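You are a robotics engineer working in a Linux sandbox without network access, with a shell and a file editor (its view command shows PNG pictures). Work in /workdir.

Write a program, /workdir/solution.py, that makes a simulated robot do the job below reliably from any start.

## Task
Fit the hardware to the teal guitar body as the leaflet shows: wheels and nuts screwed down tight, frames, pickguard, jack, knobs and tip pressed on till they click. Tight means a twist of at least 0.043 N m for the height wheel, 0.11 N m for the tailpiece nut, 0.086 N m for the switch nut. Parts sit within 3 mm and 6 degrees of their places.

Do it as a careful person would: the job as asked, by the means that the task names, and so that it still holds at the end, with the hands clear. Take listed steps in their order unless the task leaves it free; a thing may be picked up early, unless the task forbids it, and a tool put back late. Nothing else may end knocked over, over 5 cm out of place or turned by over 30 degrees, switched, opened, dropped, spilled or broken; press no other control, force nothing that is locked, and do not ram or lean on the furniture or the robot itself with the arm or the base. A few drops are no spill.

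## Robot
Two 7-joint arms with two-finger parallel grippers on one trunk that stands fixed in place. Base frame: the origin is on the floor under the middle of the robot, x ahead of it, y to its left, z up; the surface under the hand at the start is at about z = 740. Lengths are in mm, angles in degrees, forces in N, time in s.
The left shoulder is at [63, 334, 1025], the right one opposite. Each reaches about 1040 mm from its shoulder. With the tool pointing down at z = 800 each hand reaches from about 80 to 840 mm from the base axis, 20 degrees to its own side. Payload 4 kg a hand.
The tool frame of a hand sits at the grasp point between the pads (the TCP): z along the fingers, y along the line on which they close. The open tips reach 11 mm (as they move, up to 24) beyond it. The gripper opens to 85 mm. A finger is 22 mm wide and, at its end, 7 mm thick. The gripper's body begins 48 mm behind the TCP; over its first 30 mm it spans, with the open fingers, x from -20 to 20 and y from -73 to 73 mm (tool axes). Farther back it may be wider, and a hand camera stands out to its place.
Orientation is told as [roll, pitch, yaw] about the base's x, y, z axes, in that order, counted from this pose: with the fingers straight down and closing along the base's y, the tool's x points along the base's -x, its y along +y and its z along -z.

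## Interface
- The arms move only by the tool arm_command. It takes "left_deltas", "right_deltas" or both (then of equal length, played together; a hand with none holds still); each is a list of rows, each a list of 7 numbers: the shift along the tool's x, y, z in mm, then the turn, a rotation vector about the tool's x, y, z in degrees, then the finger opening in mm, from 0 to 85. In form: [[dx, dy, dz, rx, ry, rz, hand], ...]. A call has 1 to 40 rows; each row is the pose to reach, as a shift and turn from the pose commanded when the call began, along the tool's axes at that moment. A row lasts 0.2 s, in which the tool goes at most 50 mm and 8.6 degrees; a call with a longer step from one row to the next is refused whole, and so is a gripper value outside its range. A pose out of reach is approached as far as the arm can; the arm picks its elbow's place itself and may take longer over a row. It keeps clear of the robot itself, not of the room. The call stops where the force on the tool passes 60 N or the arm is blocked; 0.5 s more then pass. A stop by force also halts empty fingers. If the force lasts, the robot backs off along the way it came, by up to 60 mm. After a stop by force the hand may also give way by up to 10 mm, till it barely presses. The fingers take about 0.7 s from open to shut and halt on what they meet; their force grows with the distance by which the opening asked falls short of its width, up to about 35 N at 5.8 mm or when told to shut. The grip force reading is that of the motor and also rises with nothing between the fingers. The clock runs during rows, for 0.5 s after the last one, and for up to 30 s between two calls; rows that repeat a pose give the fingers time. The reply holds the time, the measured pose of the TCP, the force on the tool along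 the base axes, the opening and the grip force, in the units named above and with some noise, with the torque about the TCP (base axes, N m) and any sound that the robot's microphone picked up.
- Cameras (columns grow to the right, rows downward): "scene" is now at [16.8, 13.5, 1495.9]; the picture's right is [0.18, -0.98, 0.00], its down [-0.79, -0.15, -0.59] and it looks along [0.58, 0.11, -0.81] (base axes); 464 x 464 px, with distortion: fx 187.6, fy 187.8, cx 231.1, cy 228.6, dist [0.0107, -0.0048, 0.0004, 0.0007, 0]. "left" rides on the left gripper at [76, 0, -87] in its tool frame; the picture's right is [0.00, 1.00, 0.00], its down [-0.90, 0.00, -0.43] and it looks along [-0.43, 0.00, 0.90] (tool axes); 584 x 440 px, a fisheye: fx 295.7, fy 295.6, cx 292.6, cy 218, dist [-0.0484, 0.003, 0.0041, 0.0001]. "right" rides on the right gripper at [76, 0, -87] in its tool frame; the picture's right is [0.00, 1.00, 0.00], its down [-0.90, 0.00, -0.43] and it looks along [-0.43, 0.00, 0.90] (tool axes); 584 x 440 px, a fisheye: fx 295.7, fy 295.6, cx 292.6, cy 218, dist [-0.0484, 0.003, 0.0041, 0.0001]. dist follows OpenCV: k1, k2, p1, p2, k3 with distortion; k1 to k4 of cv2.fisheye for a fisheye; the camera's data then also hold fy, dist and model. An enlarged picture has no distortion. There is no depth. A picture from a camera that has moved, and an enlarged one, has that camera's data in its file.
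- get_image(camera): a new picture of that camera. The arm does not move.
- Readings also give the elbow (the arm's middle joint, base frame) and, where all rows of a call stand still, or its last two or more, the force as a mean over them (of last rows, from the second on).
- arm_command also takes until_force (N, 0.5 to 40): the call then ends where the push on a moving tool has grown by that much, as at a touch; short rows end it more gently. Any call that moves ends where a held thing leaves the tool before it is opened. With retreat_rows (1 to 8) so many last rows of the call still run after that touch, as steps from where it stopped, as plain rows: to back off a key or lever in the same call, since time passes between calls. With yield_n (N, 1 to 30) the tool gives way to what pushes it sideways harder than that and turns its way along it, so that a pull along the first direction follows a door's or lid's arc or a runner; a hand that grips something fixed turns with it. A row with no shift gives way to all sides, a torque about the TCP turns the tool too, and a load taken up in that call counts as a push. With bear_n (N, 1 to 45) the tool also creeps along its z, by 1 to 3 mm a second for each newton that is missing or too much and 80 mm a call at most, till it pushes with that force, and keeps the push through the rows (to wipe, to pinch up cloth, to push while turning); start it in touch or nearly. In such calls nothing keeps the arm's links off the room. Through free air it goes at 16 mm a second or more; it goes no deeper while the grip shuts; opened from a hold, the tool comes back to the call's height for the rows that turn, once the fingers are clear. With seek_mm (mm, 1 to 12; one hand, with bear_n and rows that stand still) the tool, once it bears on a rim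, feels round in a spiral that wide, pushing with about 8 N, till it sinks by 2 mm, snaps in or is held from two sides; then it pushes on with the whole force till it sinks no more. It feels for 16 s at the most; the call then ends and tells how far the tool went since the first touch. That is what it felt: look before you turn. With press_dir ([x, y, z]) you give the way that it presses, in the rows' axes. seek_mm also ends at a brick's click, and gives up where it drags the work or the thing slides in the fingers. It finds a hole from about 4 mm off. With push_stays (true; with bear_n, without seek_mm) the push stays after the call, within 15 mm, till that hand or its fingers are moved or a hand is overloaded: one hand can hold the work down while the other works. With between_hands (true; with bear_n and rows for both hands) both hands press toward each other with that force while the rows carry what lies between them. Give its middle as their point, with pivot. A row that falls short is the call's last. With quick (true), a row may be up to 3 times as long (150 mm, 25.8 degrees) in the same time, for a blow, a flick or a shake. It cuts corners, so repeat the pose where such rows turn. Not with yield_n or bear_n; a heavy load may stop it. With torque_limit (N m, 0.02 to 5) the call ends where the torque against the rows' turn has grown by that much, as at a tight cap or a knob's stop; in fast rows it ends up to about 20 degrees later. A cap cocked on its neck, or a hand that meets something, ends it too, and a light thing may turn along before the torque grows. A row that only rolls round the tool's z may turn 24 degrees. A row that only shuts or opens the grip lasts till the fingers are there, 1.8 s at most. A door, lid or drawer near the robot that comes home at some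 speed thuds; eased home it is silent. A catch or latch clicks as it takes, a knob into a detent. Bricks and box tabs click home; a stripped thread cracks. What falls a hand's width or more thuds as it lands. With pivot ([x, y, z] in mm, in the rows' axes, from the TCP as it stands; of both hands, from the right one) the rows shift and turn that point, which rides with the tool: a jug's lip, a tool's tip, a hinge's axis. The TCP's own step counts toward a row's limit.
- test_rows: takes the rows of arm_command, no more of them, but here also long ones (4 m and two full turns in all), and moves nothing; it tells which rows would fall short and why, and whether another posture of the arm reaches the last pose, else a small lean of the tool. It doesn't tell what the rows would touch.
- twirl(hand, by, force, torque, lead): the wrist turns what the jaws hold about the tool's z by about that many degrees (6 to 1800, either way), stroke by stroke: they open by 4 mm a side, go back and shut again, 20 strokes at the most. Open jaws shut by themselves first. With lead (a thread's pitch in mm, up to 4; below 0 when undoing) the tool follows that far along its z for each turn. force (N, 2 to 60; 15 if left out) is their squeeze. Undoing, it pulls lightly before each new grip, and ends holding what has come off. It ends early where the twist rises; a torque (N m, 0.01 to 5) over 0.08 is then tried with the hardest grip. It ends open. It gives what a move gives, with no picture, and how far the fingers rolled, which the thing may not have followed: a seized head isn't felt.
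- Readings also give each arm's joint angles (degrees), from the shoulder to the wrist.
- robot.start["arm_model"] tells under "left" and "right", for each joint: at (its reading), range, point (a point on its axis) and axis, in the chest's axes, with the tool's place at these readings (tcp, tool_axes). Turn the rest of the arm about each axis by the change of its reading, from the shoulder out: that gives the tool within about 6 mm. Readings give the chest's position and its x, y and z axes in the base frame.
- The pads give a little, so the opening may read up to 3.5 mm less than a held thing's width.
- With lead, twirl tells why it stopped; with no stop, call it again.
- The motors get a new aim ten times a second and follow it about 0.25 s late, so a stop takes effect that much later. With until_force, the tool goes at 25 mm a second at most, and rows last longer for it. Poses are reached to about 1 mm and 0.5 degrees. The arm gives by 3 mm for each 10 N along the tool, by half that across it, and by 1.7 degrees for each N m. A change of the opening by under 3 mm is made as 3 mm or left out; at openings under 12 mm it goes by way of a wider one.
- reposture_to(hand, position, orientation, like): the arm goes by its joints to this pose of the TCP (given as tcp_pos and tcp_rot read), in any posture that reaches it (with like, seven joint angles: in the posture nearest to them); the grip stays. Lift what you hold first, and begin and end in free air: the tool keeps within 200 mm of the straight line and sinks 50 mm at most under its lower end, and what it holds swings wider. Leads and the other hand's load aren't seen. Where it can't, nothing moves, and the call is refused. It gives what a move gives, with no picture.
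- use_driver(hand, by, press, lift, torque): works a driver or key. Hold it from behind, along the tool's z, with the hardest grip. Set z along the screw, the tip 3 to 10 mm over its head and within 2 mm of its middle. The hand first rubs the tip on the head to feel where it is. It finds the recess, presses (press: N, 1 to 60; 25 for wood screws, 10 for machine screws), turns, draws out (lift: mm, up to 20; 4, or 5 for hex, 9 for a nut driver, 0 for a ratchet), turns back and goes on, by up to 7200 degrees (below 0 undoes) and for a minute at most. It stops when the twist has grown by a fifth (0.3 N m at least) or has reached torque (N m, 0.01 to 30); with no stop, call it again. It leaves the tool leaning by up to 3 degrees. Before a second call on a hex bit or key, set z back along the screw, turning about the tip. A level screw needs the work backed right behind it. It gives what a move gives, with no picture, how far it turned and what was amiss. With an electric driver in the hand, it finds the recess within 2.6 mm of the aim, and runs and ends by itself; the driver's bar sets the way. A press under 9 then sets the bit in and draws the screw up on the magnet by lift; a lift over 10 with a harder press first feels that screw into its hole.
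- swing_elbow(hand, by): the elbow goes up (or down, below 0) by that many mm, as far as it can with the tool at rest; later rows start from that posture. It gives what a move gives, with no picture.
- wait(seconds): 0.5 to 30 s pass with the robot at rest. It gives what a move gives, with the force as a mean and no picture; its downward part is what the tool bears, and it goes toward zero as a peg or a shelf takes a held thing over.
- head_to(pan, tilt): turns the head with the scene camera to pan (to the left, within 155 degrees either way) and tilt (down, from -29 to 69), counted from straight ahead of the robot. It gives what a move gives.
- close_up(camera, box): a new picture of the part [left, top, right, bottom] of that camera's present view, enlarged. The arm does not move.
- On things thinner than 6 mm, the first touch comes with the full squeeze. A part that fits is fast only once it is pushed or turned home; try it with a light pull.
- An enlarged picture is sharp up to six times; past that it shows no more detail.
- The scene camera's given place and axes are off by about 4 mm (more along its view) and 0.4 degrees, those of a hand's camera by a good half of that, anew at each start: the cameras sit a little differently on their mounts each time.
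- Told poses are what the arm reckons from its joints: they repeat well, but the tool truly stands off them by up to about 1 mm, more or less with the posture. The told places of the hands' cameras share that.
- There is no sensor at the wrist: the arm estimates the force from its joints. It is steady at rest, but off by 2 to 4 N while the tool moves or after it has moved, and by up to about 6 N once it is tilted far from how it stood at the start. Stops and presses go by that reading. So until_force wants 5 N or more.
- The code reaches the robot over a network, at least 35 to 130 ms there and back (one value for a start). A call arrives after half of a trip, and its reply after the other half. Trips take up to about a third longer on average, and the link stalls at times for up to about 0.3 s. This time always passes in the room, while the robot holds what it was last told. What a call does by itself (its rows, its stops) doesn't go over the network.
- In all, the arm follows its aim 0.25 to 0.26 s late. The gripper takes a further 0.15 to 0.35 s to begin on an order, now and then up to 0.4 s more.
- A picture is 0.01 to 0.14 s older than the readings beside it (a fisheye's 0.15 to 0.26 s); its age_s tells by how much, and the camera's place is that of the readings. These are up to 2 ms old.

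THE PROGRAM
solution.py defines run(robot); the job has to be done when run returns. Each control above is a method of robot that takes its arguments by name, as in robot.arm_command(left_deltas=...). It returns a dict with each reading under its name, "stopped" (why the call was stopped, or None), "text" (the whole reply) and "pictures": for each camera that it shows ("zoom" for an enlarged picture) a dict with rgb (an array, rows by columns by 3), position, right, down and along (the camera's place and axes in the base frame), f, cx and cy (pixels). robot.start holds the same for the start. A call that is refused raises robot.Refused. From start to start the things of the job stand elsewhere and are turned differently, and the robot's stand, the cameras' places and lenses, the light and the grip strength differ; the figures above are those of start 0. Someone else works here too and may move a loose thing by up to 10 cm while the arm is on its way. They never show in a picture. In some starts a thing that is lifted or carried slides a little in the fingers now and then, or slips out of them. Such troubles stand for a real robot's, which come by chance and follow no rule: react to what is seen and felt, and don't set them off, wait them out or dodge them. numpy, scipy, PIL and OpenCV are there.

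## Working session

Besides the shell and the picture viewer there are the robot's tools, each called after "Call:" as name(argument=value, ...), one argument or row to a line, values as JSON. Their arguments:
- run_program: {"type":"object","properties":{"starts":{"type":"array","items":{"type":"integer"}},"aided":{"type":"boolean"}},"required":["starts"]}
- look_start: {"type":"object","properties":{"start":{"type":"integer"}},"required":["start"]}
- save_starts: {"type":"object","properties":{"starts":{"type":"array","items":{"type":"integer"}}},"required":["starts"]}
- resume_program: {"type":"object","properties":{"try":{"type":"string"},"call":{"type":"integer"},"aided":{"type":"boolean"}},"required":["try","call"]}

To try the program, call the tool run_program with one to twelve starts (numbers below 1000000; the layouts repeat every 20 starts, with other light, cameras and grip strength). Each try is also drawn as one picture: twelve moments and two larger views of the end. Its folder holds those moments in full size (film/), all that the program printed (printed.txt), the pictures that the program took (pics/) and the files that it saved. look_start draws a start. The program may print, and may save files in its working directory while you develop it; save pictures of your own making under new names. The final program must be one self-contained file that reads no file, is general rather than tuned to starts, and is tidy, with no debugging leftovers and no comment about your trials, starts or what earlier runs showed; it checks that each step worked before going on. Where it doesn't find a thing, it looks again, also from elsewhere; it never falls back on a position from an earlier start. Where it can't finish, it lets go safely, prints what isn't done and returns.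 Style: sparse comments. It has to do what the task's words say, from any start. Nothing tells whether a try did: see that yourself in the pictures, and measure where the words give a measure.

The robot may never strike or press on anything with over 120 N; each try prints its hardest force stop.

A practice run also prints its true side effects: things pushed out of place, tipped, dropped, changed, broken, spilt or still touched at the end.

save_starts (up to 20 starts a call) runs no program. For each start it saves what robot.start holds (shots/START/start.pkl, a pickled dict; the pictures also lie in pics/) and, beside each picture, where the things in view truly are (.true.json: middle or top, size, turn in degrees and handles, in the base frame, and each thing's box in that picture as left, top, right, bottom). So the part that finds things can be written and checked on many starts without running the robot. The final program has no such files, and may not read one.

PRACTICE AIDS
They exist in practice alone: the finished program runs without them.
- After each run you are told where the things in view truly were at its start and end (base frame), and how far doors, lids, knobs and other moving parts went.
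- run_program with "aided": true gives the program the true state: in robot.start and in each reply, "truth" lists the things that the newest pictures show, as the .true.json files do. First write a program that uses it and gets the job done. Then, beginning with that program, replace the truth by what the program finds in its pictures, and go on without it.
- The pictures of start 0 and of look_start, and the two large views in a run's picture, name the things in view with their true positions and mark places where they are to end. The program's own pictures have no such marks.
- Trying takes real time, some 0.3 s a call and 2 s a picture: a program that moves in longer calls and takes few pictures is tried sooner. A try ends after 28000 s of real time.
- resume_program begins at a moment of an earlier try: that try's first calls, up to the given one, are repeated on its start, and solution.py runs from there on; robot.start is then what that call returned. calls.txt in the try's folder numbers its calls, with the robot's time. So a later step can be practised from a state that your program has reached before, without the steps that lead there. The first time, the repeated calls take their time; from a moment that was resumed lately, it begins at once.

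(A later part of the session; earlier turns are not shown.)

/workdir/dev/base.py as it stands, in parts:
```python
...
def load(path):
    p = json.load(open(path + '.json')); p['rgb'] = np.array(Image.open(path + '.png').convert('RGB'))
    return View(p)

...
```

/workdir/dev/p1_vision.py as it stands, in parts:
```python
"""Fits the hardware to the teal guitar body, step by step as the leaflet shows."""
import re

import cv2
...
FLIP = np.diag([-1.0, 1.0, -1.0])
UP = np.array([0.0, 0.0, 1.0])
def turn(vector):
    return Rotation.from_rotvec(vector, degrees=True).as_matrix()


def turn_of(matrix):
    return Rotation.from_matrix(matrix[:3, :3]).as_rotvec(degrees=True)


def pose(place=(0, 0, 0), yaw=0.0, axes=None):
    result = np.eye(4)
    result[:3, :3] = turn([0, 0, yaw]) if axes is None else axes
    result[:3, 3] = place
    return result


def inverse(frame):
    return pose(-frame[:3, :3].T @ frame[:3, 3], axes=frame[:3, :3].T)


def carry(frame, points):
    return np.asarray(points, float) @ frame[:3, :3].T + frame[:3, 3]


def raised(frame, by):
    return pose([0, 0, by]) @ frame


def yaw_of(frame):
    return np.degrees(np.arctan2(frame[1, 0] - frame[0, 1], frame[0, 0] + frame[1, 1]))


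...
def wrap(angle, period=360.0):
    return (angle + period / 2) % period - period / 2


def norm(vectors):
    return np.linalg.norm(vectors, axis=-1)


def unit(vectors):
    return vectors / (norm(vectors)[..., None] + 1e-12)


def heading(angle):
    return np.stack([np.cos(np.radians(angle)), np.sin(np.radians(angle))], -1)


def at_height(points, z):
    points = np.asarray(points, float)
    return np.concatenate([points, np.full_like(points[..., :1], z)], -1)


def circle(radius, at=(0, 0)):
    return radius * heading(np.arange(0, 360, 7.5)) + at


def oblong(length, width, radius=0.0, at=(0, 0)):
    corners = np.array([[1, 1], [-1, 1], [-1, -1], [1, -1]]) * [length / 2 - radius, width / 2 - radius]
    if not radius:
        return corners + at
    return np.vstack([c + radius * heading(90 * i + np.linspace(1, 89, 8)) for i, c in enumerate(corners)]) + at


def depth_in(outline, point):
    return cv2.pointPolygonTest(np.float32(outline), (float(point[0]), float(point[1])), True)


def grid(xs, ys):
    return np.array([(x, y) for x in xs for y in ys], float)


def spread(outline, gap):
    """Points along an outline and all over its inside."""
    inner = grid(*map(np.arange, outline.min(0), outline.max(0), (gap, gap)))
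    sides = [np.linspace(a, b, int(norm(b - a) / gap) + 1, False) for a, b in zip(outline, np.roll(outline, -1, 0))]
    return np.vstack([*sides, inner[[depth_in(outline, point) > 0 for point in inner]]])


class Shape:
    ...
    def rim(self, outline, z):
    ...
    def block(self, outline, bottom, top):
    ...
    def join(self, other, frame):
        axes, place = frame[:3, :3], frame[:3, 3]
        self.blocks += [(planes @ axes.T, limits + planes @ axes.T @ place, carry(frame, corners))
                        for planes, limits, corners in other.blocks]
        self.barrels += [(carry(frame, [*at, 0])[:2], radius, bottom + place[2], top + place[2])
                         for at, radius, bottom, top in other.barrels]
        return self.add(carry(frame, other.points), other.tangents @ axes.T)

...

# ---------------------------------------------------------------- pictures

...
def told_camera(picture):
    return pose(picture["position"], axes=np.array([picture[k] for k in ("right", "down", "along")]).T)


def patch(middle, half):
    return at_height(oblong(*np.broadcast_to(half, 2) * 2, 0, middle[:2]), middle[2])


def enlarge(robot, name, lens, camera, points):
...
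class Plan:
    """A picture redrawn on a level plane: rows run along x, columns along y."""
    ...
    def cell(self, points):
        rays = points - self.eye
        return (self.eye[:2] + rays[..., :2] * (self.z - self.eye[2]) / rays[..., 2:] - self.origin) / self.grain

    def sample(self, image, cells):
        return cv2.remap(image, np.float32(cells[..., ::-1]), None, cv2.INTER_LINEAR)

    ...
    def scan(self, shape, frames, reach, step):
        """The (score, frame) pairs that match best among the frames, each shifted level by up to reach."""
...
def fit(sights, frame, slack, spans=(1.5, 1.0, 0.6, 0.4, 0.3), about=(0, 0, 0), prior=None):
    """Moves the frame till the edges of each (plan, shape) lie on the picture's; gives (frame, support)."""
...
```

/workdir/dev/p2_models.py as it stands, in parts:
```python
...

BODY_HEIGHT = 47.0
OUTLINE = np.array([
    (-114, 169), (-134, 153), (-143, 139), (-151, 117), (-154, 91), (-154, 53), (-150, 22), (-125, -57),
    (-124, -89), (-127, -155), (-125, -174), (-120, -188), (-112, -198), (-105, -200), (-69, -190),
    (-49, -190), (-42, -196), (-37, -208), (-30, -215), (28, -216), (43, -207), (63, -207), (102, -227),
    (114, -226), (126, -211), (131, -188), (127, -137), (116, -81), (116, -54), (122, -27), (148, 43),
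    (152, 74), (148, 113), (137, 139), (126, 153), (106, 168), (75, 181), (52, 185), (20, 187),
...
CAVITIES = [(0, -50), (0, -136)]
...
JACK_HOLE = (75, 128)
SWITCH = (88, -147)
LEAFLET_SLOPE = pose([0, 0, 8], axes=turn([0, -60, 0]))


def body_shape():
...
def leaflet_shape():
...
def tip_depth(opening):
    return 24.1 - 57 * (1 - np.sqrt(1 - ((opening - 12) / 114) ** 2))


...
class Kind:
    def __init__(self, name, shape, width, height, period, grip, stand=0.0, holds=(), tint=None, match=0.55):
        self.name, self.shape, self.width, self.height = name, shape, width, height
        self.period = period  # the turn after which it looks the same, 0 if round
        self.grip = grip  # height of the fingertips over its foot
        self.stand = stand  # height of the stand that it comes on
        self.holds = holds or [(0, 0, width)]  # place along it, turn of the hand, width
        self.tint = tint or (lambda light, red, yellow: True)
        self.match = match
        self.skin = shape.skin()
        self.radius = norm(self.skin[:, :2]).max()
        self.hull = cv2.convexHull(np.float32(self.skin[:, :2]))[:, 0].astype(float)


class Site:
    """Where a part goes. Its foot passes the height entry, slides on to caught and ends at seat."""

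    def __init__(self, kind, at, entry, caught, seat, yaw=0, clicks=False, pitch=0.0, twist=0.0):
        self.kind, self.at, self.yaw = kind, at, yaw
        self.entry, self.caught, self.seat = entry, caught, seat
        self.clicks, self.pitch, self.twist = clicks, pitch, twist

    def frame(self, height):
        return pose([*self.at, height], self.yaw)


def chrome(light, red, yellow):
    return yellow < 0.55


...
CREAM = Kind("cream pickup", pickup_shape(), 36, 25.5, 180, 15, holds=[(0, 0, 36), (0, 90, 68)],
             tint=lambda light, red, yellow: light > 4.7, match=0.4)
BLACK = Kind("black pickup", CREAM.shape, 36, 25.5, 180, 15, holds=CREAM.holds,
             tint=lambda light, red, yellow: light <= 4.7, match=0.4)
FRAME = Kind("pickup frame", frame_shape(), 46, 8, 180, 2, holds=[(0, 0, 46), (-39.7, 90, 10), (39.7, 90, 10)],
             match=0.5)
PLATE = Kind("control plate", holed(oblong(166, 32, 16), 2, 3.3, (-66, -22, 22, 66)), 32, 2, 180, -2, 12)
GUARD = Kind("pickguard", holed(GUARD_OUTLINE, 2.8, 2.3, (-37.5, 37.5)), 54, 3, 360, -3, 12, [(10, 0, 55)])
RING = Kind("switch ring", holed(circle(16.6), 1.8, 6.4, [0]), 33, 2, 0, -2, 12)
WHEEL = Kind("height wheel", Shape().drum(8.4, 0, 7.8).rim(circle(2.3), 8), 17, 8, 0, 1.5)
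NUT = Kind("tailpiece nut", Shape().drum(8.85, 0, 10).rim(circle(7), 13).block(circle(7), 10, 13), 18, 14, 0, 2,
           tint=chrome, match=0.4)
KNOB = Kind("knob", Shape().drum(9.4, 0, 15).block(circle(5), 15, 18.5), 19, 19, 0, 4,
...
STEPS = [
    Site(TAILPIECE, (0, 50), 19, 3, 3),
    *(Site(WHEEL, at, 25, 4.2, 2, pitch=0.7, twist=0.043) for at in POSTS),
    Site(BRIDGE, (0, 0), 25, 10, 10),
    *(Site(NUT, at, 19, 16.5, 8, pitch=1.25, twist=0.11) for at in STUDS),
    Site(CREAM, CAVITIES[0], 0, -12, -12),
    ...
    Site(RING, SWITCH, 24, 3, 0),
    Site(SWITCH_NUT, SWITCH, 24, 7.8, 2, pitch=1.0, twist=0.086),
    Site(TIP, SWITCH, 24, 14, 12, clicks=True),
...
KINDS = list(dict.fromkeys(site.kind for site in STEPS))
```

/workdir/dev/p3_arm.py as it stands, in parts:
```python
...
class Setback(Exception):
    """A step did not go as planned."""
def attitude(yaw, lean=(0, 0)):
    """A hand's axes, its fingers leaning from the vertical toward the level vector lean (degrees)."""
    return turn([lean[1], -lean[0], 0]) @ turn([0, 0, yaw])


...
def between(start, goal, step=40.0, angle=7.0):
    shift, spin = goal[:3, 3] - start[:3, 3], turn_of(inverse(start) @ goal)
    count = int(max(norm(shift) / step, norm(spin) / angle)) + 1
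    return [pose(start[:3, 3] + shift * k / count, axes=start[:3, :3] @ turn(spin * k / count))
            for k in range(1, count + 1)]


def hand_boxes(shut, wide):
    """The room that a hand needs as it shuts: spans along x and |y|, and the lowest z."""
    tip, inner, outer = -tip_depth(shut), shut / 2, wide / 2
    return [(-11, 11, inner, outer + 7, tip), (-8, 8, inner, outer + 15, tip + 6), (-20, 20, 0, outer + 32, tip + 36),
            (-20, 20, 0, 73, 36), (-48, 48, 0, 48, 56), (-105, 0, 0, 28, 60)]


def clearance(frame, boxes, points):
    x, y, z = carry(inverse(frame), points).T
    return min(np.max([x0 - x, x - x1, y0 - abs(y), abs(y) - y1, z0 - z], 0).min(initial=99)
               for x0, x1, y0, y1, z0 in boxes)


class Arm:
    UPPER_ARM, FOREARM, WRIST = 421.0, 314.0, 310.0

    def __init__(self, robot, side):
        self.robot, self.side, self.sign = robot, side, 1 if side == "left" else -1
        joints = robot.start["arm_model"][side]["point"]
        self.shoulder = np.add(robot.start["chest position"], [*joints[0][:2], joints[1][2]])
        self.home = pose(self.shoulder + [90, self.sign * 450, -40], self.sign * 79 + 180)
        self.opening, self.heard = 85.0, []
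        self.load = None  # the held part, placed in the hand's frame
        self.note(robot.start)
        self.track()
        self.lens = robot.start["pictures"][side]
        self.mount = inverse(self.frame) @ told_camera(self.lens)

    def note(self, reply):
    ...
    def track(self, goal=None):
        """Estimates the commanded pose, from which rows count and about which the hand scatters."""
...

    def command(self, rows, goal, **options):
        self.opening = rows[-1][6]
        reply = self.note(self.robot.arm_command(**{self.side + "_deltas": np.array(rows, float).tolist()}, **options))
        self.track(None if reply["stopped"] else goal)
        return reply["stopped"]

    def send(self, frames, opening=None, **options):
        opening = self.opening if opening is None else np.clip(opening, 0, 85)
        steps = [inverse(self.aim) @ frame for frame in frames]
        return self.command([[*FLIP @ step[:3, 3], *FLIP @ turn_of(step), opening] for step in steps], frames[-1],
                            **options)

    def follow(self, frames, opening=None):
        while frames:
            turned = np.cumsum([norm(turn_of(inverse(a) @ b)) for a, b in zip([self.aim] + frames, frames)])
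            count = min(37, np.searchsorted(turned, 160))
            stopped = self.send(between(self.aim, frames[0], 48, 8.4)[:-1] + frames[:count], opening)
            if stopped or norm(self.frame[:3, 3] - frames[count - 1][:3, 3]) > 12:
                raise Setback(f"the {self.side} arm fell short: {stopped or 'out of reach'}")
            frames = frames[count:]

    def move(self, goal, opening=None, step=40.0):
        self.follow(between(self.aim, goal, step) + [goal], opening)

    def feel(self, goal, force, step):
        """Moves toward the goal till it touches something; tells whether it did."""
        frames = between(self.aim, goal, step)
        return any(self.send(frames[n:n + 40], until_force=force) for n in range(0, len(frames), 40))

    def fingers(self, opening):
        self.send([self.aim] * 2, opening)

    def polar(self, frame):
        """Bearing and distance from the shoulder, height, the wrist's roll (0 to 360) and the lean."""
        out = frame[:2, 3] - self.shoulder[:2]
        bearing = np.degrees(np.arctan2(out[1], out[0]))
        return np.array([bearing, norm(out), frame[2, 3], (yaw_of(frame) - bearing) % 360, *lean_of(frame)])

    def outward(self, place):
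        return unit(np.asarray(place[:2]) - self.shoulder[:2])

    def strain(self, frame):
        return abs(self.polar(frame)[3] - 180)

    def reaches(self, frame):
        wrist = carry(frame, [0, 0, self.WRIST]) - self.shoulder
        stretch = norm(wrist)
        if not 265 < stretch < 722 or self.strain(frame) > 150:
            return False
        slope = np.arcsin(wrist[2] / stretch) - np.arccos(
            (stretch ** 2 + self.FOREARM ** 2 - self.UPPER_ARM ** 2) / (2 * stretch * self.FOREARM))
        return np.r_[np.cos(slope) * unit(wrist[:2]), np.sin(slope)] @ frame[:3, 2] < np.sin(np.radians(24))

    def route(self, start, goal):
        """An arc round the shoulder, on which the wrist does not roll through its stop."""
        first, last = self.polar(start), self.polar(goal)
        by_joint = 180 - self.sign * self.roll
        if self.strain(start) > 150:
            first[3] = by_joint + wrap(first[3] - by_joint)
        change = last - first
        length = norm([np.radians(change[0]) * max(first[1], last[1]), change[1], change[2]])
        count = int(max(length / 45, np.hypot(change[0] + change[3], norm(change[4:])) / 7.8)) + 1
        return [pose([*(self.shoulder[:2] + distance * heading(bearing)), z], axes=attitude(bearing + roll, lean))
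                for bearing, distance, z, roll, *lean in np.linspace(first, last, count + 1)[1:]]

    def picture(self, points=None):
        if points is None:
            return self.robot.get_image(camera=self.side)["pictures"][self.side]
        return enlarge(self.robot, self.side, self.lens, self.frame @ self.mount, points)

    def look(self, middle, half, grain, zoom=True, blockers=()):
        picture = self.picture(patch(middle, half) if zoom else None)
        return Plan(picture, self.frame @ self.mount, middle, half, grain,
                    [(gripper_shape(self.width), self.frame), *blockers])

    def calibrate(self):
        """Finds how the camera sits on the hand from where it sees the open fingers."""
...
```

View /workdir/pics/t.png

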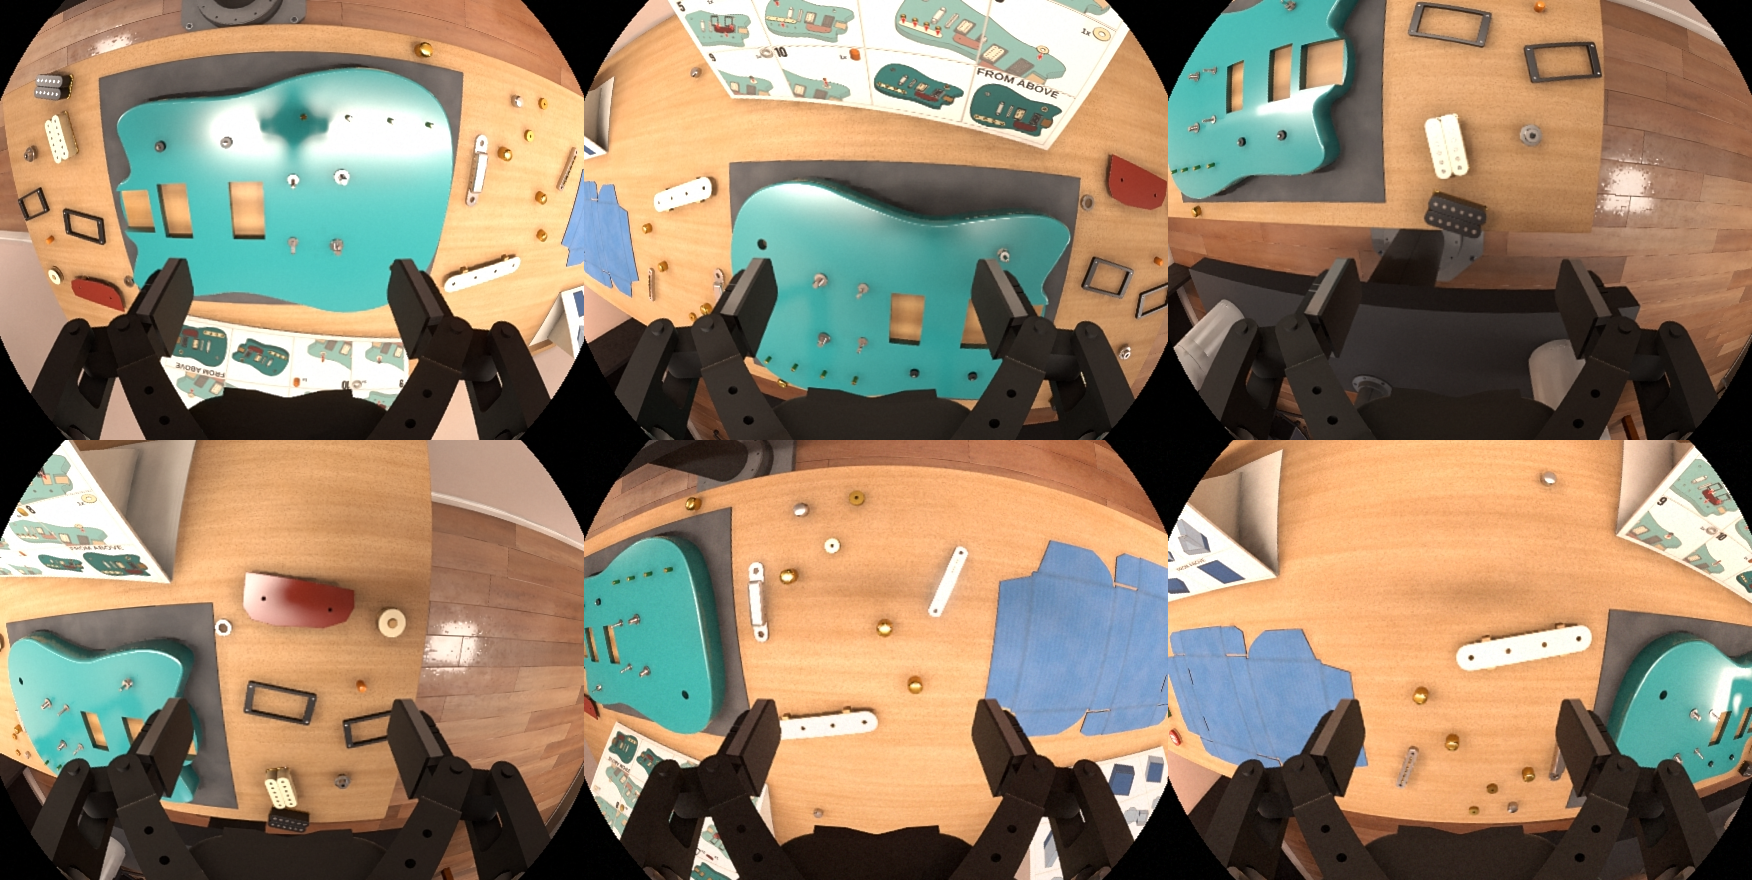

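```bash
cd /workdir/dev; python3 - <<'E'
s=open('p3_arm.py').read()
s=s.replace('''        self.home = pose(self.shoulder + [90, self.sign * 450, -40], self.sign * 79 + 180)
        self.opening, self.heard = 85.0, []
''','''        self.home = pose(self.shoulder + [200, self.sign * 350, 0], self.sign * -30)
        self.opening, self.heard, self.settled = 85.0, [], True
''')
a=s.index('    def command(self'); b=s.index('    def follow(self')
s=s[:a]+'''    def send(self, frames, opening=None, **options):
        openings = np.broadcast_to(self.opening if opening is None else np.clip(opening, 0, 85), len(frames))
        steps = [inverse(self.aim) @ frame for frame in frames]
        rows = np.array([[*FLIP @ step[:3, 3], *FLIP @ turn_of(step), gap] for step, gap in zip(steps, openings)])
        reply = self.note(self.robot.arm_command(**{self.side + "_deltas": rows.tolist()}, **options))
        self.opening, self.settled = openings[-1], False
        self.track(None if reply["stopped"] else frames[-1])
        return reply["stopped"]

'''+s[b:]
s=s.replace('''    def picture(self, points=None):
        if points is None:
''','''    def picture(self, points=None):
        if not self.settled:
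            self.note(self.robot.wait(seconds=0.5))
            self.settled = True
        if points is None:
''')
s=s.replace('''class Arm:
''','''def lowest(frame, boxes):
    return min(carry(frame, at_height(grid((x0, x1), (-y1, y1)), z0))[:, 2].min() for x0, x1, _, y1, z0 in boxes)


def around(points, place, radius):
    return points[norm(points[:, :2] - place[:2]) < radius]


class Arm:
''')
s=s.replace('''    def polar(self, frame):''','''    def boxes(self, opening):
        boxes = hand_boxes(0, max(opening, self.width))
        if self.load:
            skin = self.load.skin()
            boxes.append((skin[:, 0].min(), skin[:, 0].max(), 0, abs(skin[:, 1]).max(), skin[:, 2].min()))
        return boxes

    def polar(self, frame):''')
open('p3_arm.py','w').write(s)
E
cat > p4_bench.py <<'E'

# ---------------------------------------------------------------- the bench

class Part:
    def __init__(self, kind, frame):
        self.kind, self.frame = kind, frame

    def middle(self):
        return carry(self.frame, [0, 0, self.kind.height / 2])

    def skin(self):
        return carry(self.frame, self.kind.skin)

    def covers(self, point):
        return depth_in(self.kind.hull, carry(inverse(self.frame), point)) > -5


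class Bench:
    """What has been seen so far, and the room that it leaves."""

    def __init__(self):
        self.table, self.body, self.leaflet = TABLE, None, None
        self.loose, self.stands, self.ground = [], [], []
        self.fitted = []  # placed in the body's frame

    def shape(self):
        shape = body_shape()
        for part in self.fitted:
            shape.join(part.kind.shape, part.frame)
        return shape

    def depth(self, outline, place):
        return depth_in(outline, carry(inverse(self.body), [*place[:2], self.body[2, 3]]))

    def floor(self, place):
        return self.table + (BODY_HEIGHT if self.depth(OUTLINE, place) > 0 else 3 * (self.depth(MAT, place) > 0))

    def add(self, part):
        self.loose.append(part)
        self.ground.append(part.skin())
        if part.kind.stand and part.frame[2, 3] > self.floor(part.middle()) + 6:
            self.stands.append(part.skin() * [1, 1, 0] + [0, 0, part.frame[2, 3] + 4])

    def taken(self, point):
        parts = self.loose + [Part(part.kind, self.body @ part.frame) for part in self.fitted]
        return (any(part.covers(point) for part in parts)
                or depth_in(LEAFLET_BASE, carry(inverse(self.leaflet), point)) > 0)

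    def obstacles(self, without=None):
        if self.body is None:
            return np.zeros((0, 3))
        on_body = np.vstack([BODY_SKIN, *(part.skin() for part in self.fitted)])
        stands = [stand for stand in self.stands if not (without and without.covers(stand.mean(0)))]
        return np.vstack([carry(self.body, on_body), carry(self.leaflet, LEAFLET_SKIN), *stands,
                          *(part.skin() for part in self.loose if part is not without)])

    def free_spots(self, radius):
        """Level places with room for a part, within the stretch of table that is known to bear things."""
        known = np.vstack([carry(self.body, at_height(MAT, 0)), *self.ground])[:, :2]
        known = cv2.convexHull(np.float32(known))[:, 0]
        obstacles = self.obstacles()
        for place in grid(*map(np.arange, known.min(0), known.max(0), (12, 12))):
            floor = self.floor(place)
            steps = [OUTLINE, *HOLLOWS] if floor > self.table + 10 else [MAT]
            if (depth_in(known, place) > radius and min(abs(self.depth(step, place)) for step in steps) > radius + 8
                    and not any(self.depth(hollow, place) > 0 for hollow in HOLLOWS)
                    and not (around(obstacles, place, radius + 15)[:, 2] > floor + 1.5).any()):
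                yield np.array([*place, floor])

    def way(self, arm, goal, opening):
        """Frames that lead a hand to the goal, clear of everything; a part is carried low."""
        boxes, obstacles = arm.boxes(opening), self.obstacles()
        margin, step = (14, 30) if arm.load else (25, 45)
        ends = (arm.aim, goal)
        options = []
        for pull in (None, 0, 70, 140):
            stops = list(ends)
            if pull is not None:
                distance = max(330, min(arm.polar(end)[1] for end in ends) - pull)
                stops[1:1] = [pose([*arm.outward(end[:3, 3]) * (distance - arm.polar(end)[1]), 0]) @ end for end in ends]
            level = [arm.aim] + [frame for a, b in zip(stops, stops[1:]) for frame in arm.route(a, b, step)]
            heights = []
            for frame in level:
                nearby = around(obstacles, frame[:3, 3], 260)
                lift = self.table + 30 - lowest(frame, boxes)
                frame = raised(frame, lift if arm.load else max(lift, 0))
                while clearance(frame, boxes, nearby) < margin:
                    frame = raised(frame, 6)
                heights.append(frame[2, 3])
            heights = np.array([max(heights[max(0, n - 1):n + 2]) for n in range(len(level))])
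            heights = np.minimum(np.maximum.accumulate(heights), np.maximum.accumulate(heights[::-1])[::-1])
            frames = [arm.aim]
            for frame in [raised(frame, z - frame[2, 3]) for frame, z in zip(level, heights)] + [goal]:
                frames += between(frames[-1], frame, step + 3, 8.2)
            if all(arm.stretch(frame) < max(728, arm.stretch(arm.aim) + 1) for frame in frames):
                options.append((len(frames) + heights.max() / 10, frames[1:]))
                if heights.max() < max(self.table + 150, arm.aim[2, 3] + 1, goal[2, 3] + 1):
                    break
        if not options:
            raise Setback(f"the {arm.side} arm has no free way")
        return min(options, key=lambda option: option[0])[1]

    def vantage(self, arm, middle, height):
        """The (cost, hand frame) from which the arm's camera looks down on a place best."""
        options, obstacles = [(np.inf, None)], around(self.obstacles(), middle, 500)
        for lean in (0, 8, 16, 24, 32, -8, -16):
            for yaw in range(0, 360, 15):
                axes = attitude(yaw_of(self.body) + yaw, arm.outward(middle) * lean)
                sight = axes @ unit(np.array([0.2, 0, -1]))
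                hand = pose(middle + sight * height / sight[2] - axes @ arm.mount[:3, 3], axes=axes)
                if arm.reaches(hand) and clearance(hand, arm.boxes(85), obstacles) > 35:
                    turning = abs(arm.polar(hand)[3] - arm.polar(arm.frame)[3])
                    slant = np.degrees(np.arccos(-sight[2]))
                    options.append((slant + 0.3 * abs(wrap(yaw, 180)) + 0.3 * abs(lean) + 0.03 * turning, hand))
        return min(options, key=lambda option: option[0])

    def settings(self, arm, load, width, spot, step):
        """The turns of a spot at which the arm can set its load down there, the easiest first."""
        obstacles = around(self.obstacles(), spot[:3, 3], 200)
        obstacles = obstacles[obstacles[:, 2] > self.floor(spot[:3, 3]) + 1.5]
        boxes, options = hand_boxes(width, width + 7), []
        for yaw in range(0, 360, step):
            turned = spot @ pose(yaw=yaw + (0 if load.kind.period else yaw_of(load.frame)))
            hand = turned @ inverse(load.frame)
            if arm.reaches(hand) and arm.reaches(raised(hand, 65)):
                room = clearance(hand, boxes, obstacles)
                if room > 0.5:
                    options.append((arm.effort(hand) + max(0, 5 - room), turned))
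        return [turned for _, turned in sorted(options, key=lambda option: option[0])]

    def seatings(self, arm, load, width, site):
        return self.settings(arm, load, width, self.body @ site.frame(site.caught), site.kind.period or 15)

    def grasp(self, arm, part, site):
        """The (cost, hand frame in the part's frame, width) by which the arm best takes a part for a site."""
        floor = self.floor(part.middle())
        obstacles = around(self.obstacles(part), part.middle(), 260)
        obstacles = obstacles[obstacles[:, 2] > floor + 1.5]
        best = (np.inf, None, 0)
        for cost, hold, width in part.kind.grasps():
            hand = part.frame @ hold
            if cost >= best[0]:
                break
            if not (arm.reaches(hand) and arm.reaches(raised(hand, 80))):
                continue
            boxes = hand_boxes(width, width + GAPE)
            room = min(clearance(hand, boxes, obstacles), lowest(hand, boxes[2:]) - floor)
            cost += arm.effort(hand) + 3 * max(0, 5 - room)
            if room > 1 and cost < best[0]:
                cost += 0 if self.seatings(arm, Part(part.kind, inverse(hold)), width, site) else DETOUR
                best = min(best, (cost, hold, width), key=lambda option: option[0])
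        return best

E
cat > p5_job.py <<'E'

# ---------------------------------------------------------------- looking

def best_of(results):
    return max(results, key=lambda result: result[0])


def swung(frame, angles):
    return [frame @ pose(yaw=angle) for angle in angles]


class Looker:
    """Moves the hands about the bench and finds out what is where."""

    def __init__(self, robot):
        self.robot, self.bench = robot, Bench()
        self.arms = [Arm(robot, "right"), Arm(robot, "left")]

    def travel(self, arm, goal, opening=None):
        for other in self.arms:
            if other is not arm and goal is not arm.home:
                self.park(other)
        frames = self.bench.way(arm, goal, opening or 0)
        arm.follow(frames + [goal], opening)

    def park(self, arm):
        if norm(arm.frame[:3, 3] - arm.home[:3, 3]) > 30:
            self.travel(arm, arm.home)

    def overlook(self, middle, height, arms=None):
        options = [(*self.bench.vantage(arm, middle, height), arm) for arm in arms or self.arms]
        _, hand, arm = min(options, key=lambda option: option[0] + norm(option[2].frame[:3, 3] - middle) / 30)
        if hand is not None:
            self.travel(arm, hand, None if arm.load else 85)
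            return arm

    def head_plan(self, middle, half, grain):
        lens = self.robot.get_image(camera="scene")["pictures"]["scene"]
        picture = enlarge(self.robot, "scene", lens, told_camera(lens), patch(middle, half))
        return Plan(picture, told_camera(picture), middle, half, grain)

    def find_body(self):
        for pan, tilt in ((0, 54), (25, 50), (-25, 50)):
            self.robot.head_to(pan=pan, tilt=tilt)
            plan = self.head_plan(np.array([*540 * heading(pan + 6), self.bench.table + BODY_HEIGHT]), (330, 430), 1.25)
            teal = np.float32((plan.tone[..., 1] < -0.25) & plan.valid)[::4, ::4] - 0.25
            guesses = []
            for yaw in range(0, 360, 5):
                stamp = np.zeros((105, 105), np.float32)
                cv2.fillPoly(stamp, [np.int32(carry(pose(yaw=yaw), at_height(OUTLINE, 0))[:, 1::-1] / 5 + 52.5)], 1)
                cover = cv2.filter2D(teal, -1, stamp, borderType=cv2.BORDER_CONSTANT) / stamp.sum()
                guesses.append((cover.max(), pose(plan.spot(4 * np.argwhere(cover == cover.max())[0]), yaw)))
            cover, guess = best_of(guesses)
            shape = self.bench.shape().rim(OUTLINE, -1.5)
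            score, guess = plan.scan(shape, swung(guess, range(-10, 11)), 30, 2.5)[0]
            if cover > 0.35 and score > 0.3:
                self.bench.body = fit([(plan, shape)], guess, [5, 5, 0, 0, 0, 3], (4, 2, 2))[0]
                return
        raise Setback("the guitar body was not found")

    def find_leaflet(self):
        behind = raised(self.bench.body, -BODY_HEIGHT) @ pose([250, 0, 0])
        plan = self.head_plan(carry(behind, [50, 0, 130]), (330, 400), 1.5)
        shape = leaflet_shape()
        frames = [behind @ pose([*shift, 0], yaw) for shift in grid((-60, -20, 20, 60), range(-120, 121, 40))
                  for yaw in range(-21, 22, 2)]
        guess = plan.scan(shape, frames, 24, 4.5)[0][1]
        self.bench.leaflet = fit([(plan, shape)], guess, [9, 9, 0, 0, 0, 3], (6, 4, 3, 2))[0]

    def sight_body(self, arm, at, reach=5):
        """Measures the body afresh round a place on it; tells whether it was there."""
        bench, shape = self.bench, self.bench.shape()
        anchor = carry(bench.body, [*at, 0])
        level = pose([*anchor[:2], bench.table + BODY_HEIGHT], yaw_of(bench.body))
        blockers = [(arm.load.kind.shape, arm.frame @ arm.load.frame)] if arm.load else []
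        plan = arm.look(anchor + 5 * UP, 110, 0.3, blockers=blockers)
        frames = [frame @ pose([-at[0], -at[1], 0]) for frame in swung(level, (0, -1, 1))]
        score, guess = plan.scan(shape, frames, reach, 0.6)[0]
        if score > 0.35:
            bench.body = fit([(plan, shape)], guess, [3, 3, 1, 0.3, 0.3, 1], about=(*at, 0))[0]
        return score > 0.35

    def examine(self, arm, guess, reach=8):
        """Takes a close look at a supposed part; gives the part that lies there, or None."""
        kind, middle = guess.kind, guess.middle()
        rivals = [other for other in KINDS if other.shape is kind.shape or not (other.period or kind.period)]
        radius = max(other.radius for other in rivals)
        distance = norm(carry(arm.frame, arm.mount[:3, 3]) - middle)
        plan = arm.look(middle, radius + reach + 6, max((radius + 12) / 260, distance / 1800))
        found = [(0, None)]
        for rival in rivals:
            frames = swung(guess.frame, np.arange(-3, 3.1) * 60 / radius) if kind.period else [guess.frame]
            if rival.shape is not kind.shape:
                spot = plan.spot(plan.cell(middle), self.bench.floor(middle) + rival.stand + rival.height / 2)
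                frames = [pose(spot - UP * rival.height / 2)]
            score, frame = plan.scan(rival.shape, frames, reach, 0.5 + radius / 150)[0]
            tone = np.median(plan.sample(plan.tone, plan.cell(carry(frame, 0.8 * rival.skin))[None])[0], 0)
            tone[0] -= np.median(plan.tone[[0, -1], :, 0])
            if score > rival.match and rival.tint(*tone):
                found.append((score, Part(rival, frame)))
        part = best_of(found)[1]
        if part:
            part.frame = fit([(plan, part.kind.shape)], part.frame, [3, 3, 0.1, 0, 0, 3 * bool(kind.period)])[0]
        return part

    def missing(self):
        seen = [part.kind for part in self.bench.loose + self.bench.fitted + [arm.load for arm in self.arms] if part]
        return [kind for kind in KINDS if seen.count(kind) < sum(site.kind is kind for site in STEPS)]

    def scout(self, arm, middle, half, least):
        """Looks a stretch of the bench over for the parts that are still missing."""
        bench = self.bench
        plan = arm.look(middle, np.add(half, 90), 0.8, zoom=False)
        plan.blockers = []
        tiles = middle[:2] + grid(*(np.arange(50 - size, size, 100) for size in half))
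        tiles = [tile for tile in tiles if bench.depth(OUTLINE, tile) < 40]
        for kind in sorted(self.missing(), key=lambda kind: -kind.radius):
            yaws = np.arange(0, kind.period or 1, 220 / kind.radius)
            hints = [hint for tile in tiles
                     for hint in plan.scan(kind.shape, swung(pose([*tile, bench.table + kind.stand]), yaws), 50, 1.6)]
            hints = [(score, Part(kind, frame)) for score, frame in hints
                     if score > least and bench.depth(OUTLINE, frame[:3, 3]) < 0]
            refuted = []
            for _, hint in sorted(hints, key=lambda hint: -hint[0]):
                if kind not in self.missing() or len(refuted) > 1:
                    break
                if not bench.taken(hint.middle()) and not any(other.covers(hint.middle()) for other in refuted):
                    part = self.examine(arm, hint)
                    if part and not bench.taken(part.middle()):
                        bench.add(part)
                    else:
                        refuted.append(hint)

    def sweep(self, shift, least):
        for x, y in ((-85, -400), (215, -400), (215, 0), (-85, 0), (-85, 400), (215, 400)):
            middle = carry(self.bench.body, [x + shift[0], y + shift[1], -BODY_HEIGHT])
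            arm = self.missing() and self.overlook(middle, 380)
            if arm:
                self.scout(arm, middle, (150, 200), least)

    def survey(self):
        bench = self.bench
        for arm in self.arms[::-1]:
            self.park(arm)
        self.find_body()
        self.find_leaflet()
        for arm in self.arms[::-1]:
            for x, y in ((0, 330), (-60, 260), (0, 100), (80, 380)):
                if self.overlook(carry(bench.body, [x, y * arm.sign, 0]), 280, [arm]) and arm.calibrate():
                    break
        self.sweep((0, 0), 0.5)
        self.sweep((40, 30), 0.33)


# ---------------------------------------------------------------- the job

class Fitter(Looker):
    def choose(self, site):
        """The arm and the loose part that suit a site best."""
        for shift in (None, (0, 0), (-40, -50), (50, 60)):
            if shift:
                self.sweep(shift, 0.33)
            parts = [part for part in self.bench.loose if part.kind is site.kind]
            options = [(self.bench.grasp(arm, part, site)[0] + norm(arm.frame[:3, 3] - part.middle()) / 150, arm, part)
                       for part in parts for arm in self.arms]
            if options:
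                cost, arm, part = min(options, key=lambda option: option[0])
                if cost == np.inf:
                    raise Setback(f"no hand can get at the {site.kind.name}")
                return arm, part
        raise Setback(f"the {site.kind.name} was not found")

    def seek(self, place):
        middle = np.array([*place[:2], self.bench.table])
        arm = self.overlook(middle, 330)
        if arm:
            self.scout(arm, middle, (150, 150), 0.33)

    def pick(self, arm, part, site):
        bench, kind = self.bench, part.kind
        _, hold, width = bench.grasp(arm, part, site)
        self.travel(arm, part.frame @ hold @ pose([0, 0, 75]), width + GAPE)
        found = self.examine(arm, part)
        if not found or found.kind is not kind or norm(found.middle() - part.middle()) > 6:
            bench.loose.remove(part)
            if found and not bench.taken(found.middle()):
                bench.add(found)
            if kind in self.missing():
                self.seek(part.middle())
            raise Setback(f"the {kind.name} was not where it had been seen")
        part.frame = found.frame
        hand = part.frame @ hold
        arm.move(hand @ pose([0, 0, max(kind.height - kind.grip, 12) + 12]), step=25)
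        if arm.feel(hand, 9, 4) and arm.frame[2, 3] > hand[2, 3] + 2:
            raise Setback(f"the fingers met something beside the {kind.name}")
        arm.fingers(0)
        if abs(arm.width - width) > 4:
            arm.fingers(width + GAPE)
            raise Setback(f"the fingers did not close on the {kind.name}")
        bench.loose.remove(part)
        held = inverse(arm.frame) @ part.frame
        held[1, 3] = inverse(hold)[1, 3]
        arm.load, arm.span = Part(kind, held), width
        arm.move(raised(arm.aim, 12), step=12)

    def sight_load(self, arm):
        """Measures how the part sits in the fingers."""
        kind = arm.load.kind
        guess = Part(kind, arm.frame @ arm.load.frame)
        plan = arm.look(guess.middle(), kind.radius + 12, max(0.1, (kind.radius + 12) / 260))
        frame = arm.frame @ arm.load.frame
        score, frame = plan.scan(kind.shape, [frame], 1.5, 0.5)[0]
        frame = fit([(plan, kind.shape)], frame, [2, 2, 0.5, 0.5, 0.5, 2 * bool(kind.period)],
                    about=(0, 0, kind.height / 2))[0]
        arm.load.frame = inverse(arm.frame) @ frame

    def release(self, arm):
        arm.fingers(arm.span + 7)
        part, arm.load = Part(arm.load.kind, arm.frame @ arm.load.frame), None
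        return part

    def set_down(self, arm, site):
        """Leaves the load where a hand can take it the way that its site needs."""
        bench, kind = self.bench, arm.load.kind
        goal = carry(bench.body, [*site.at, 0])
        taker = min(self.arms, key=lambda other: norm(other.shoulder - goal) - 60 * (other is arm))
        spots = sorted(bench.free_spots(kind.radius), key=lambda spot: norm(spot - goal) / 4 + sum(
            max(0, abs(norm(spot[:2] - other.shoulder[:2]) - 500) - 150) for other in (arm, taker)))
        for spot in spots[:40]:
            for frame in bench.settings(arm, arm.load, arm.span, pose(spot), 15)[:4]:
                if bench.grasp(taker, Part(kind, frame), site)[0] < 10:
                    self.travel(arm, raised(frame, 30) @ inverse(arm.load.frame))
                    self.sight_load(arm)
                    arm.move(raised(frame, 8) @ inverse(arm.load.frame), step=15)
                    arm.feel(raised(frame, -4) @ inverse(arm.load.frame), 6, 1.2)
                    self.release(arm)
                    bench.add(Part(kind, frame))
                    return arm.move(arm.aim @ pose([0, 0, 40]), step=20)
        raise Setback(f"there is no room to set the {kind.name} down")

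    def insert(self, arm, site):
        bench = self.bench
        for nudge in ((0, 0), (0, 0), (0.8, 0), (-0.8, 0), (0, 0.8), (0, -0.8)):
            spot = inverse(bench.body) @ bench.seatings(arm, arm.load, arm.span, site)[0]

            def hand(height):
                return bench.body @ pose([*nudge, height - site.caught]) @ spot @ inverse(arm.load.frame)

            self.travel(arm, hand(55))
            if not self.sight_body(arm, site.at):
                raise Setback("the body was not where it had been seen")
            self.sight_load(arm)
            arm.move(hand(site.entry + 4), step=15)
            arm.heard.clear()
            arm.feel(hand(site.caught - 5), 7, 1.4)
            height = (inverse(bench.body) @ arm.frame @ arm.load.frame)[2, 3]
            if height < site.caught + min(2, (site.entry - site.caught) / 2):
                self.release(arm)
                return raised(spot, site.seat - site.caught)
            arm.move(raised(arm.aim, site.entry + 10 - height), step=10)
        raise Setback(f"the {site.kind.name} did not slide into its place")

    def press(self, arm, site):
        """Presses a part home from above with the fingertips."""
        kind = site.kind
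        opening = kind.thumbs
        yaw = yaw_of(inverse(self.bench.body) @ arm.aim)
        yaw = site.yaw + 180 * round((yaw - site.yaw) / 180) if kind.period else yaw
        over = self.bench.body @ pose([*site.at, site.caught + kind.height + 5 + tip_depth(opening)], yaw)
        arm.move(raised(arm.aim, over[2, 3] + 3 - arm.aim[2, 3]), step=12)
        arm.move(over, opening)
        for force in (30, 40):
            arm.feel(raised(over, -28), force, 1.2)
            arm.move(over, step=10)
            if arm.heard[-1:] in (["snap"], ["click"]):
                return
        raise Setback(f"the {kind.name} did not click")

    def screw(self, arm, site):
        """Turns a wheel or nut down stroke by stroke, till it resists with more than the twist asked."""
        kind, body = site.kind, self.bench.body
        axis = body @ pose([*site.at, site.seat + kind.grip + 0.3 + tip_depth(kind.width)])
        if kind is NUT:  # the tailpiece's bar leaves room only for short strokes with the fingers' edges
            middle = min(swung(axis @ pose([7.5 * np.sign(site.at[0]), 0, 0]), (0, 180)), key=arm.strain)
            angles = np.linspace(33, -33, 4)
        else:
            middle = min(swung(axis, range(0, 360, 15)), key=arm.strain)
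            angles = np.linspace(105, -105, 10)
        stroke = [axis @ pose(yaw=angle) @ inverse(axis) @ middle for angle in angles]
        wide, shut = kind.width + 7, kind.width - site.squeeze
        above = raised(middle, max(0, arm.aim[2, 3] - middle[2, 3]))
        arm.follow(arm.route(arm.aim, above, 5) + between(above, middle, 5) + arm.route(middle, stroke[0], 5), wide)
        count = 20 // len(stroke)
        frames = (stroke[::-1] + stroke) * count
        openings = ([wide] * len(stroke) + [shut] * len(stroke)) * count
        skip = len(stroke)
        for _ in range(int((site.caught - site.seat) / site.pitch * 720 / np.ptp(angles) / count) + 2):
            if arm.send(frames[skip:], openings[skip:], quick=True):
                arm.fingers(wide)
                raise Setback(f"the hand met something while turning the {kind.name}")
            gripped, skip = arm.twist, 1
            arm.fingers(wide)
            if gripped - arm.twist > max(1.25 * site.twist, 0.085):
                return
        raise Setback(f"the {kind.name} did not get tight")

    def inspect(self, arm, site, spot):
        """Checks that a part sits in its place, and notes it as fitted."""
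        bench, kind = self.bench, site.kind
        arm.move(raised(arm.aim, bench.body[2, 3] + 85 - arm.aim[2, 3]), step=20)
        guess = Part(kind, bench.body @ spot)
        plan = arm.look(guess.middle(), kind.radius + 14, max(0.1, (kind.radius + 12) / 260),
                        blockers=[(bench.shape().block(oblong(400, 500), -40, 0), bench.body)])
        score, frame = plan.scan(kind.shape, [guess.frame], 2, 0.5 + kind.radius / 150)[0]
        frame = fit([(plan, kind.shape)], frame, [1, 1, 0.1, 0, 0, 2 * bool(kind.period)])[0]
        if score < 0.3:
            raise Setback(f"the {kind.name} is not seen in its place")
        bench.fitted.append(Part(kind, spot))

    def fit_part(self, site):
        while True:
            arm = next((arm for arm in self.arms if arm.load), None)
            if not arm:
                arm, part = self.choose(site)
                self.pick(arm, part, site)
            if self.bench.seatings(arm, arm.load, arm.span, site):
                break
            self.set_down(arm, site)
        spot = self.insert(arm, site)
        if site.clicks:
            self.press(arm, site)
        if site.pitch:
            self.screw(arm, site)
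        self.inspect(arm, site, spot)

E
python3 - <<'E'
s=open('/workdir/dev/p2_models.py').read()
s=s.replace("BODY_HEIGHT = 47.0\n","TABLE = 740.0\nBODY_HEIGHT = 47.0\n")
s=s.replace('''LEAFLET_SLOPE = pose([0, 0, 8], axes=turn([0, -60, 0]))
''','''HOLLOWS = [*(oblong(69, 37, 0, at) for at in CAVITIES), oblong(56, 50, 0, (0, -193)), circle(7, JACK_HOLE)]
MAT = oblong(350, 468, 0, (0, -16))
LEAFLET_BASE = oblong(193, 420, 0, (96.5, 0))
LEAFLET_SLOPE = pose([0, 0, 8], axes=turn([0, -60, 0]))
GAPE = 12.0  # how much wider than a part the fingers open
DETOUR = 60.0  # the cost of having to set a part down and take it anew
''')
s=s.replace('''holds=(), tint=None, match=0.55):''','''holds=(), tint=None, match=0.55, thumbs=0):''')
s=s.replace('''        self.match = match
''','''        self.match = match  # the least score of its edges in a close look
        self.thumbs = thumbs  # the opening of the fingers that press it
''')
s=s.replace('''[:, 0].astype(float)

''','''[:, 0].astype(float)

    @functools.cache
    def grasps(self):
        """Ways to hold it as (cost, hand frame, width), the upright ones first."""
        found = []
        for along, yaw, width in self.holds:
            for spin, pitch, roll in itertools.product(range(0, 360, 180 if self.period else 15), range(-39, 40, 3),
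                                                       range(-9, 10, 3) if self.period else [0]):
                droop = np.sin(np.radians([abs(pitch), abs(roll)])) @ [11, width / 2 + 7]
                tips = pose([along, 0, max(self.grip, min(self.grip, 1) + droop * (not self.stand))], yaw + spin)
                hand = tips @ pose(axes=turn([roll, 0, 0]) @ turn([0, pitch, 0])) @ pose([0, 0, tip_depth(width)])
                found.append((abs(pitch) + abs(roll) * (3 if self.stand else 25) + yaw / 15, hand, width))
        return sorted(found, key=lambda grasp: grasp[0])

''')
s=s.replace("clicks=False, pitch=0.0, twist=0.0):","clicks=False, pitch=0.0, twist=0.0, squeeze=0.0):")
s=s.replace("self.clicks, self.pitch, self.twist = clicks, pitch, twist","self.clicks, self.pitch, self.twist, self.squeeze = clicks, pitch, twist, squeeze")
s=s.replace("twist=0.043)","twist=0.043, squeeze=4)").replace("twist=0.11)","twist=0.11, squeeze=6)").replace("twist=0.086)","twist=0.086, squeeze=6)")
s=s.replace("             match=0.5)\nPLATE","             match=0.5, thumbs=39)\nPLATE").replace("[(10, 0, 55)])","[(10, 0, 55)],\n             thumbs=12)")
s=s.replace("18, 14, 0, 2,\n","18, 14, 0, 3,\n")
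s=s.replace('''def chrome(light''','''BODY_SKIN = np.vstack([at_height(spread(OUTLINE, 8), 0), body_shape().skin()])
LEAFLET_SKIN = np.array([(x, y, min(10 + 1.74 * x, 268)) for x, y in spread(LEAFLET_BASE, 12)])


def chrome(light''')
s=s.replace("light > 4.7","light > -0.25").replace("light <= 4.7","light <= -0.25")
open('/workdir/dev/p2_models.py','w').write(s)
s=open('/workdir/dev/p1_vision.py').read()
s=s.replace("import re\n","import functools\nimport itertools\nimport re\n")
open('/workdir/dev/p1_vision.py','w').write(s)
s=open('/workdir/dev/p3_arm.py').read()
s=s.replace("def route(self, start, goal):","def route(self, start, goal, step):").replace("length / 45,","length / step,")
s=s.replace('''        self.load = None  # the held part, placed in the hand's frame
''','''        self.load, self.span = None, 0.0  # the held part, placed in the hand's frame, and its width
''')
s=s.replace('''    def reaches(self, frame):''','''    def effort(self, frame):
        return (self.strain(frame) / 100) ** 3 + abs(self.polar(frame)[3] - self.polar(self.aim)[3]) / 120

    def stretch(self, frame):
        return norm(carry(frame, [0, 0, self.WRIST]) - self.shoulder)

    def reaches(self, frame):''')
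open('/workdir/dev/p3_arm.py','w').write(s)
E
grep -n "w14\|w0 \|SPRING\|w24" ../runs/013_start29/log.txt | sed -n 8,34p | cut -c1-200
```

```text
23:  #26 50.9 l  20r w24 > 460.1 131.9 815.4 | 0.3 0.1 153.4 F -1.0 -0.1 1.0 Mz 0.33 w 23.6 0.0 q7 -2.9
24:  #27 54.3 l  14r w24 > 460.3 131.9 815.2 | 0.0 -0.1 -106.4 F -1.8 -1.1 0.1 Mz 0.15 w 23.6 0.1 q7 -80.6
25:  #28 67.9 l  40r w24 pivot=[0, 0, 0] > 460.6 131.6 815.7 | 0.1 -0.1 -106.4 F -1.1 1.4 0.2 Mz 0.26 w 23.9 0.1 q7 -57.3
27:  #30 81.2 l  40r w24 pivot=[0, 0, 0] > 460.6 131.8 815.2 | 0.2 0.0 -106.3 F -1.5 0.8 -0.2 Mz 0.28 w 23.9 0.0 q7 -57.4
29:  #32 94.8 l  40r w24 pivot=[0, 0, 0] > 460.6 131.8 815.1 | 0.2 -0.1 -106.2 F -1.7 0.1 0.1 Mz 0.11 w 24.3 0.0 q7 -57.3
31:  #34 96.3 l  2r w0 > 460.6 131.6 814.8 | 0.2 -0.1 -106.4 F -0.3 0.3 -0.6 Mz 0.16 w 17.9 41.0 q7 -57.2
32:  #35 98.5 l  8r w0 > 460.8 131.7 814.7 | 0.1 -0.1 -129.9 F -0.5 0.8 -0.3 Mz 0.42 w 17.5 41.3 q7 -38.0
33:  #36 99.8 l  2r w24 > 460.8 131.7 814.7 | 0.1 -0.1 -130.5 F -0.7 0.7 0.2 Mz 0.23 w 23.6 0.1 q7 -37.5
34:SPRING 0.5999999999999943
35:  #37 101.4 l  5r w24 > 460.5 131.9 814.9 | 0.1 -0.2 -106.4 F -2.0 0.4 1.7 Mz 0.23 w 23.6 0.0 q7 -57.2
37:  #39 102.8 l  2r w0 > 460.7 131.9 815.1 | 0.1 -0.2 -106.4 F -2.0 0.4 1.9 Mz 0.25 w 17.9 40.8 q7 -57.2
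38:  #40 105.0 l  8r w0 > 460.7 131.3 815.2 | -0.1 0.0 -130.0 F -0.9 0.3 0.8 Mz 0.48 w 17.5 40.8 q7 -38.4
39:  #41 106.4 l  2r w24 > 460.7 131.3 815.3 | -0.1 0.0 -130.5 F -1.6 0.9 0.7 Mz 0.28 w 24.3 0.0 q7 -38.0
40:SPRING 0.5
41:  #42 107.9 l  5r w24 > 460.2 131.4 814.9 | 0.1 0.0 -106.6 F -2.3 0.5 0.8 Mz 0.22 w 24.3 0.1 q7 -57.3
43:  #44 109.4 l  2r w0 > 460.5 131.3 815.1 | 0.1 0.0 -106.7 F -0.8 0.2 1.0 Mz 0.21 w 17.9 40.8 q7 -57.3
44:  #45 111.6 l  8r w0 > 460.7 131.5 815.0 | 0.1 0.1 -130.3 F -1.2 0.8 0.6 Mz 0.35 w 17.5 41.3 q7 -37.9
45:  #46 112.9 l  2r w24 > 460.7 131.5 815.0 | 0.1 0.1 -130.3 F -1.9 0.6 0.6 Mz 0.14 w 23.6 0.1 q7 -37.8
46:SPRING 0.0
47:  #47 114.5 l  5r w24 > 460.4 131.8 815.6 | 0.0 0.1 -106.5 F -0.2 -0.7 0.9 Mz 0.19 w 23.6 0.0 q7 -57.4
49:  #49 116.0 l  2r w0 > 460.7 131.8 815.6 | 0.0 0.1 -106.6 F 0.9 -0.3 1.1 Mz 0.21 w 17.9 40.8 q7 -57.4
50:  #50 118.1 l  8r w0 > 460.9 131.8 815.5 | 0.0 0.2 -130.1 F -2.6 -0.7 -0.5 Mz 0.42 w 17.5 40.5 q7 -38.1
51:  #51 119.3 l  2r w24 > 460.7 131.7 815.4 | -0.1 0.2 -130.7 F -1.7 -0.2 -0.1 Mz 0.17 w 24.3 0.0 q7 -37.7
52:SPRING 0.5998254668532752
53:  #52 120.9 l  5r w24 > 460.4 131.5 815.0 | 0.0 0.1 -106.5 F -2.5 -0.2 -0.3 Mz 0.12 w 24.3 0.1 q7 -57.6
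55:  #54 122.5 l  2r w0 > 460.6 131.5 815.1 | 0.0 0.1 -106.5 F -1.6 -0.1 0.0 Mz 0.11 w 17.9 41.0 q7 -57.6
56:  #55 124.7 l  8r w0 > 460.7 131.7 815.0 | -0.1 0.2 -130.2 F -1.2 -0.3 1.0 Mz 0.41 w 17.5 41.0 q7 -38.3
```

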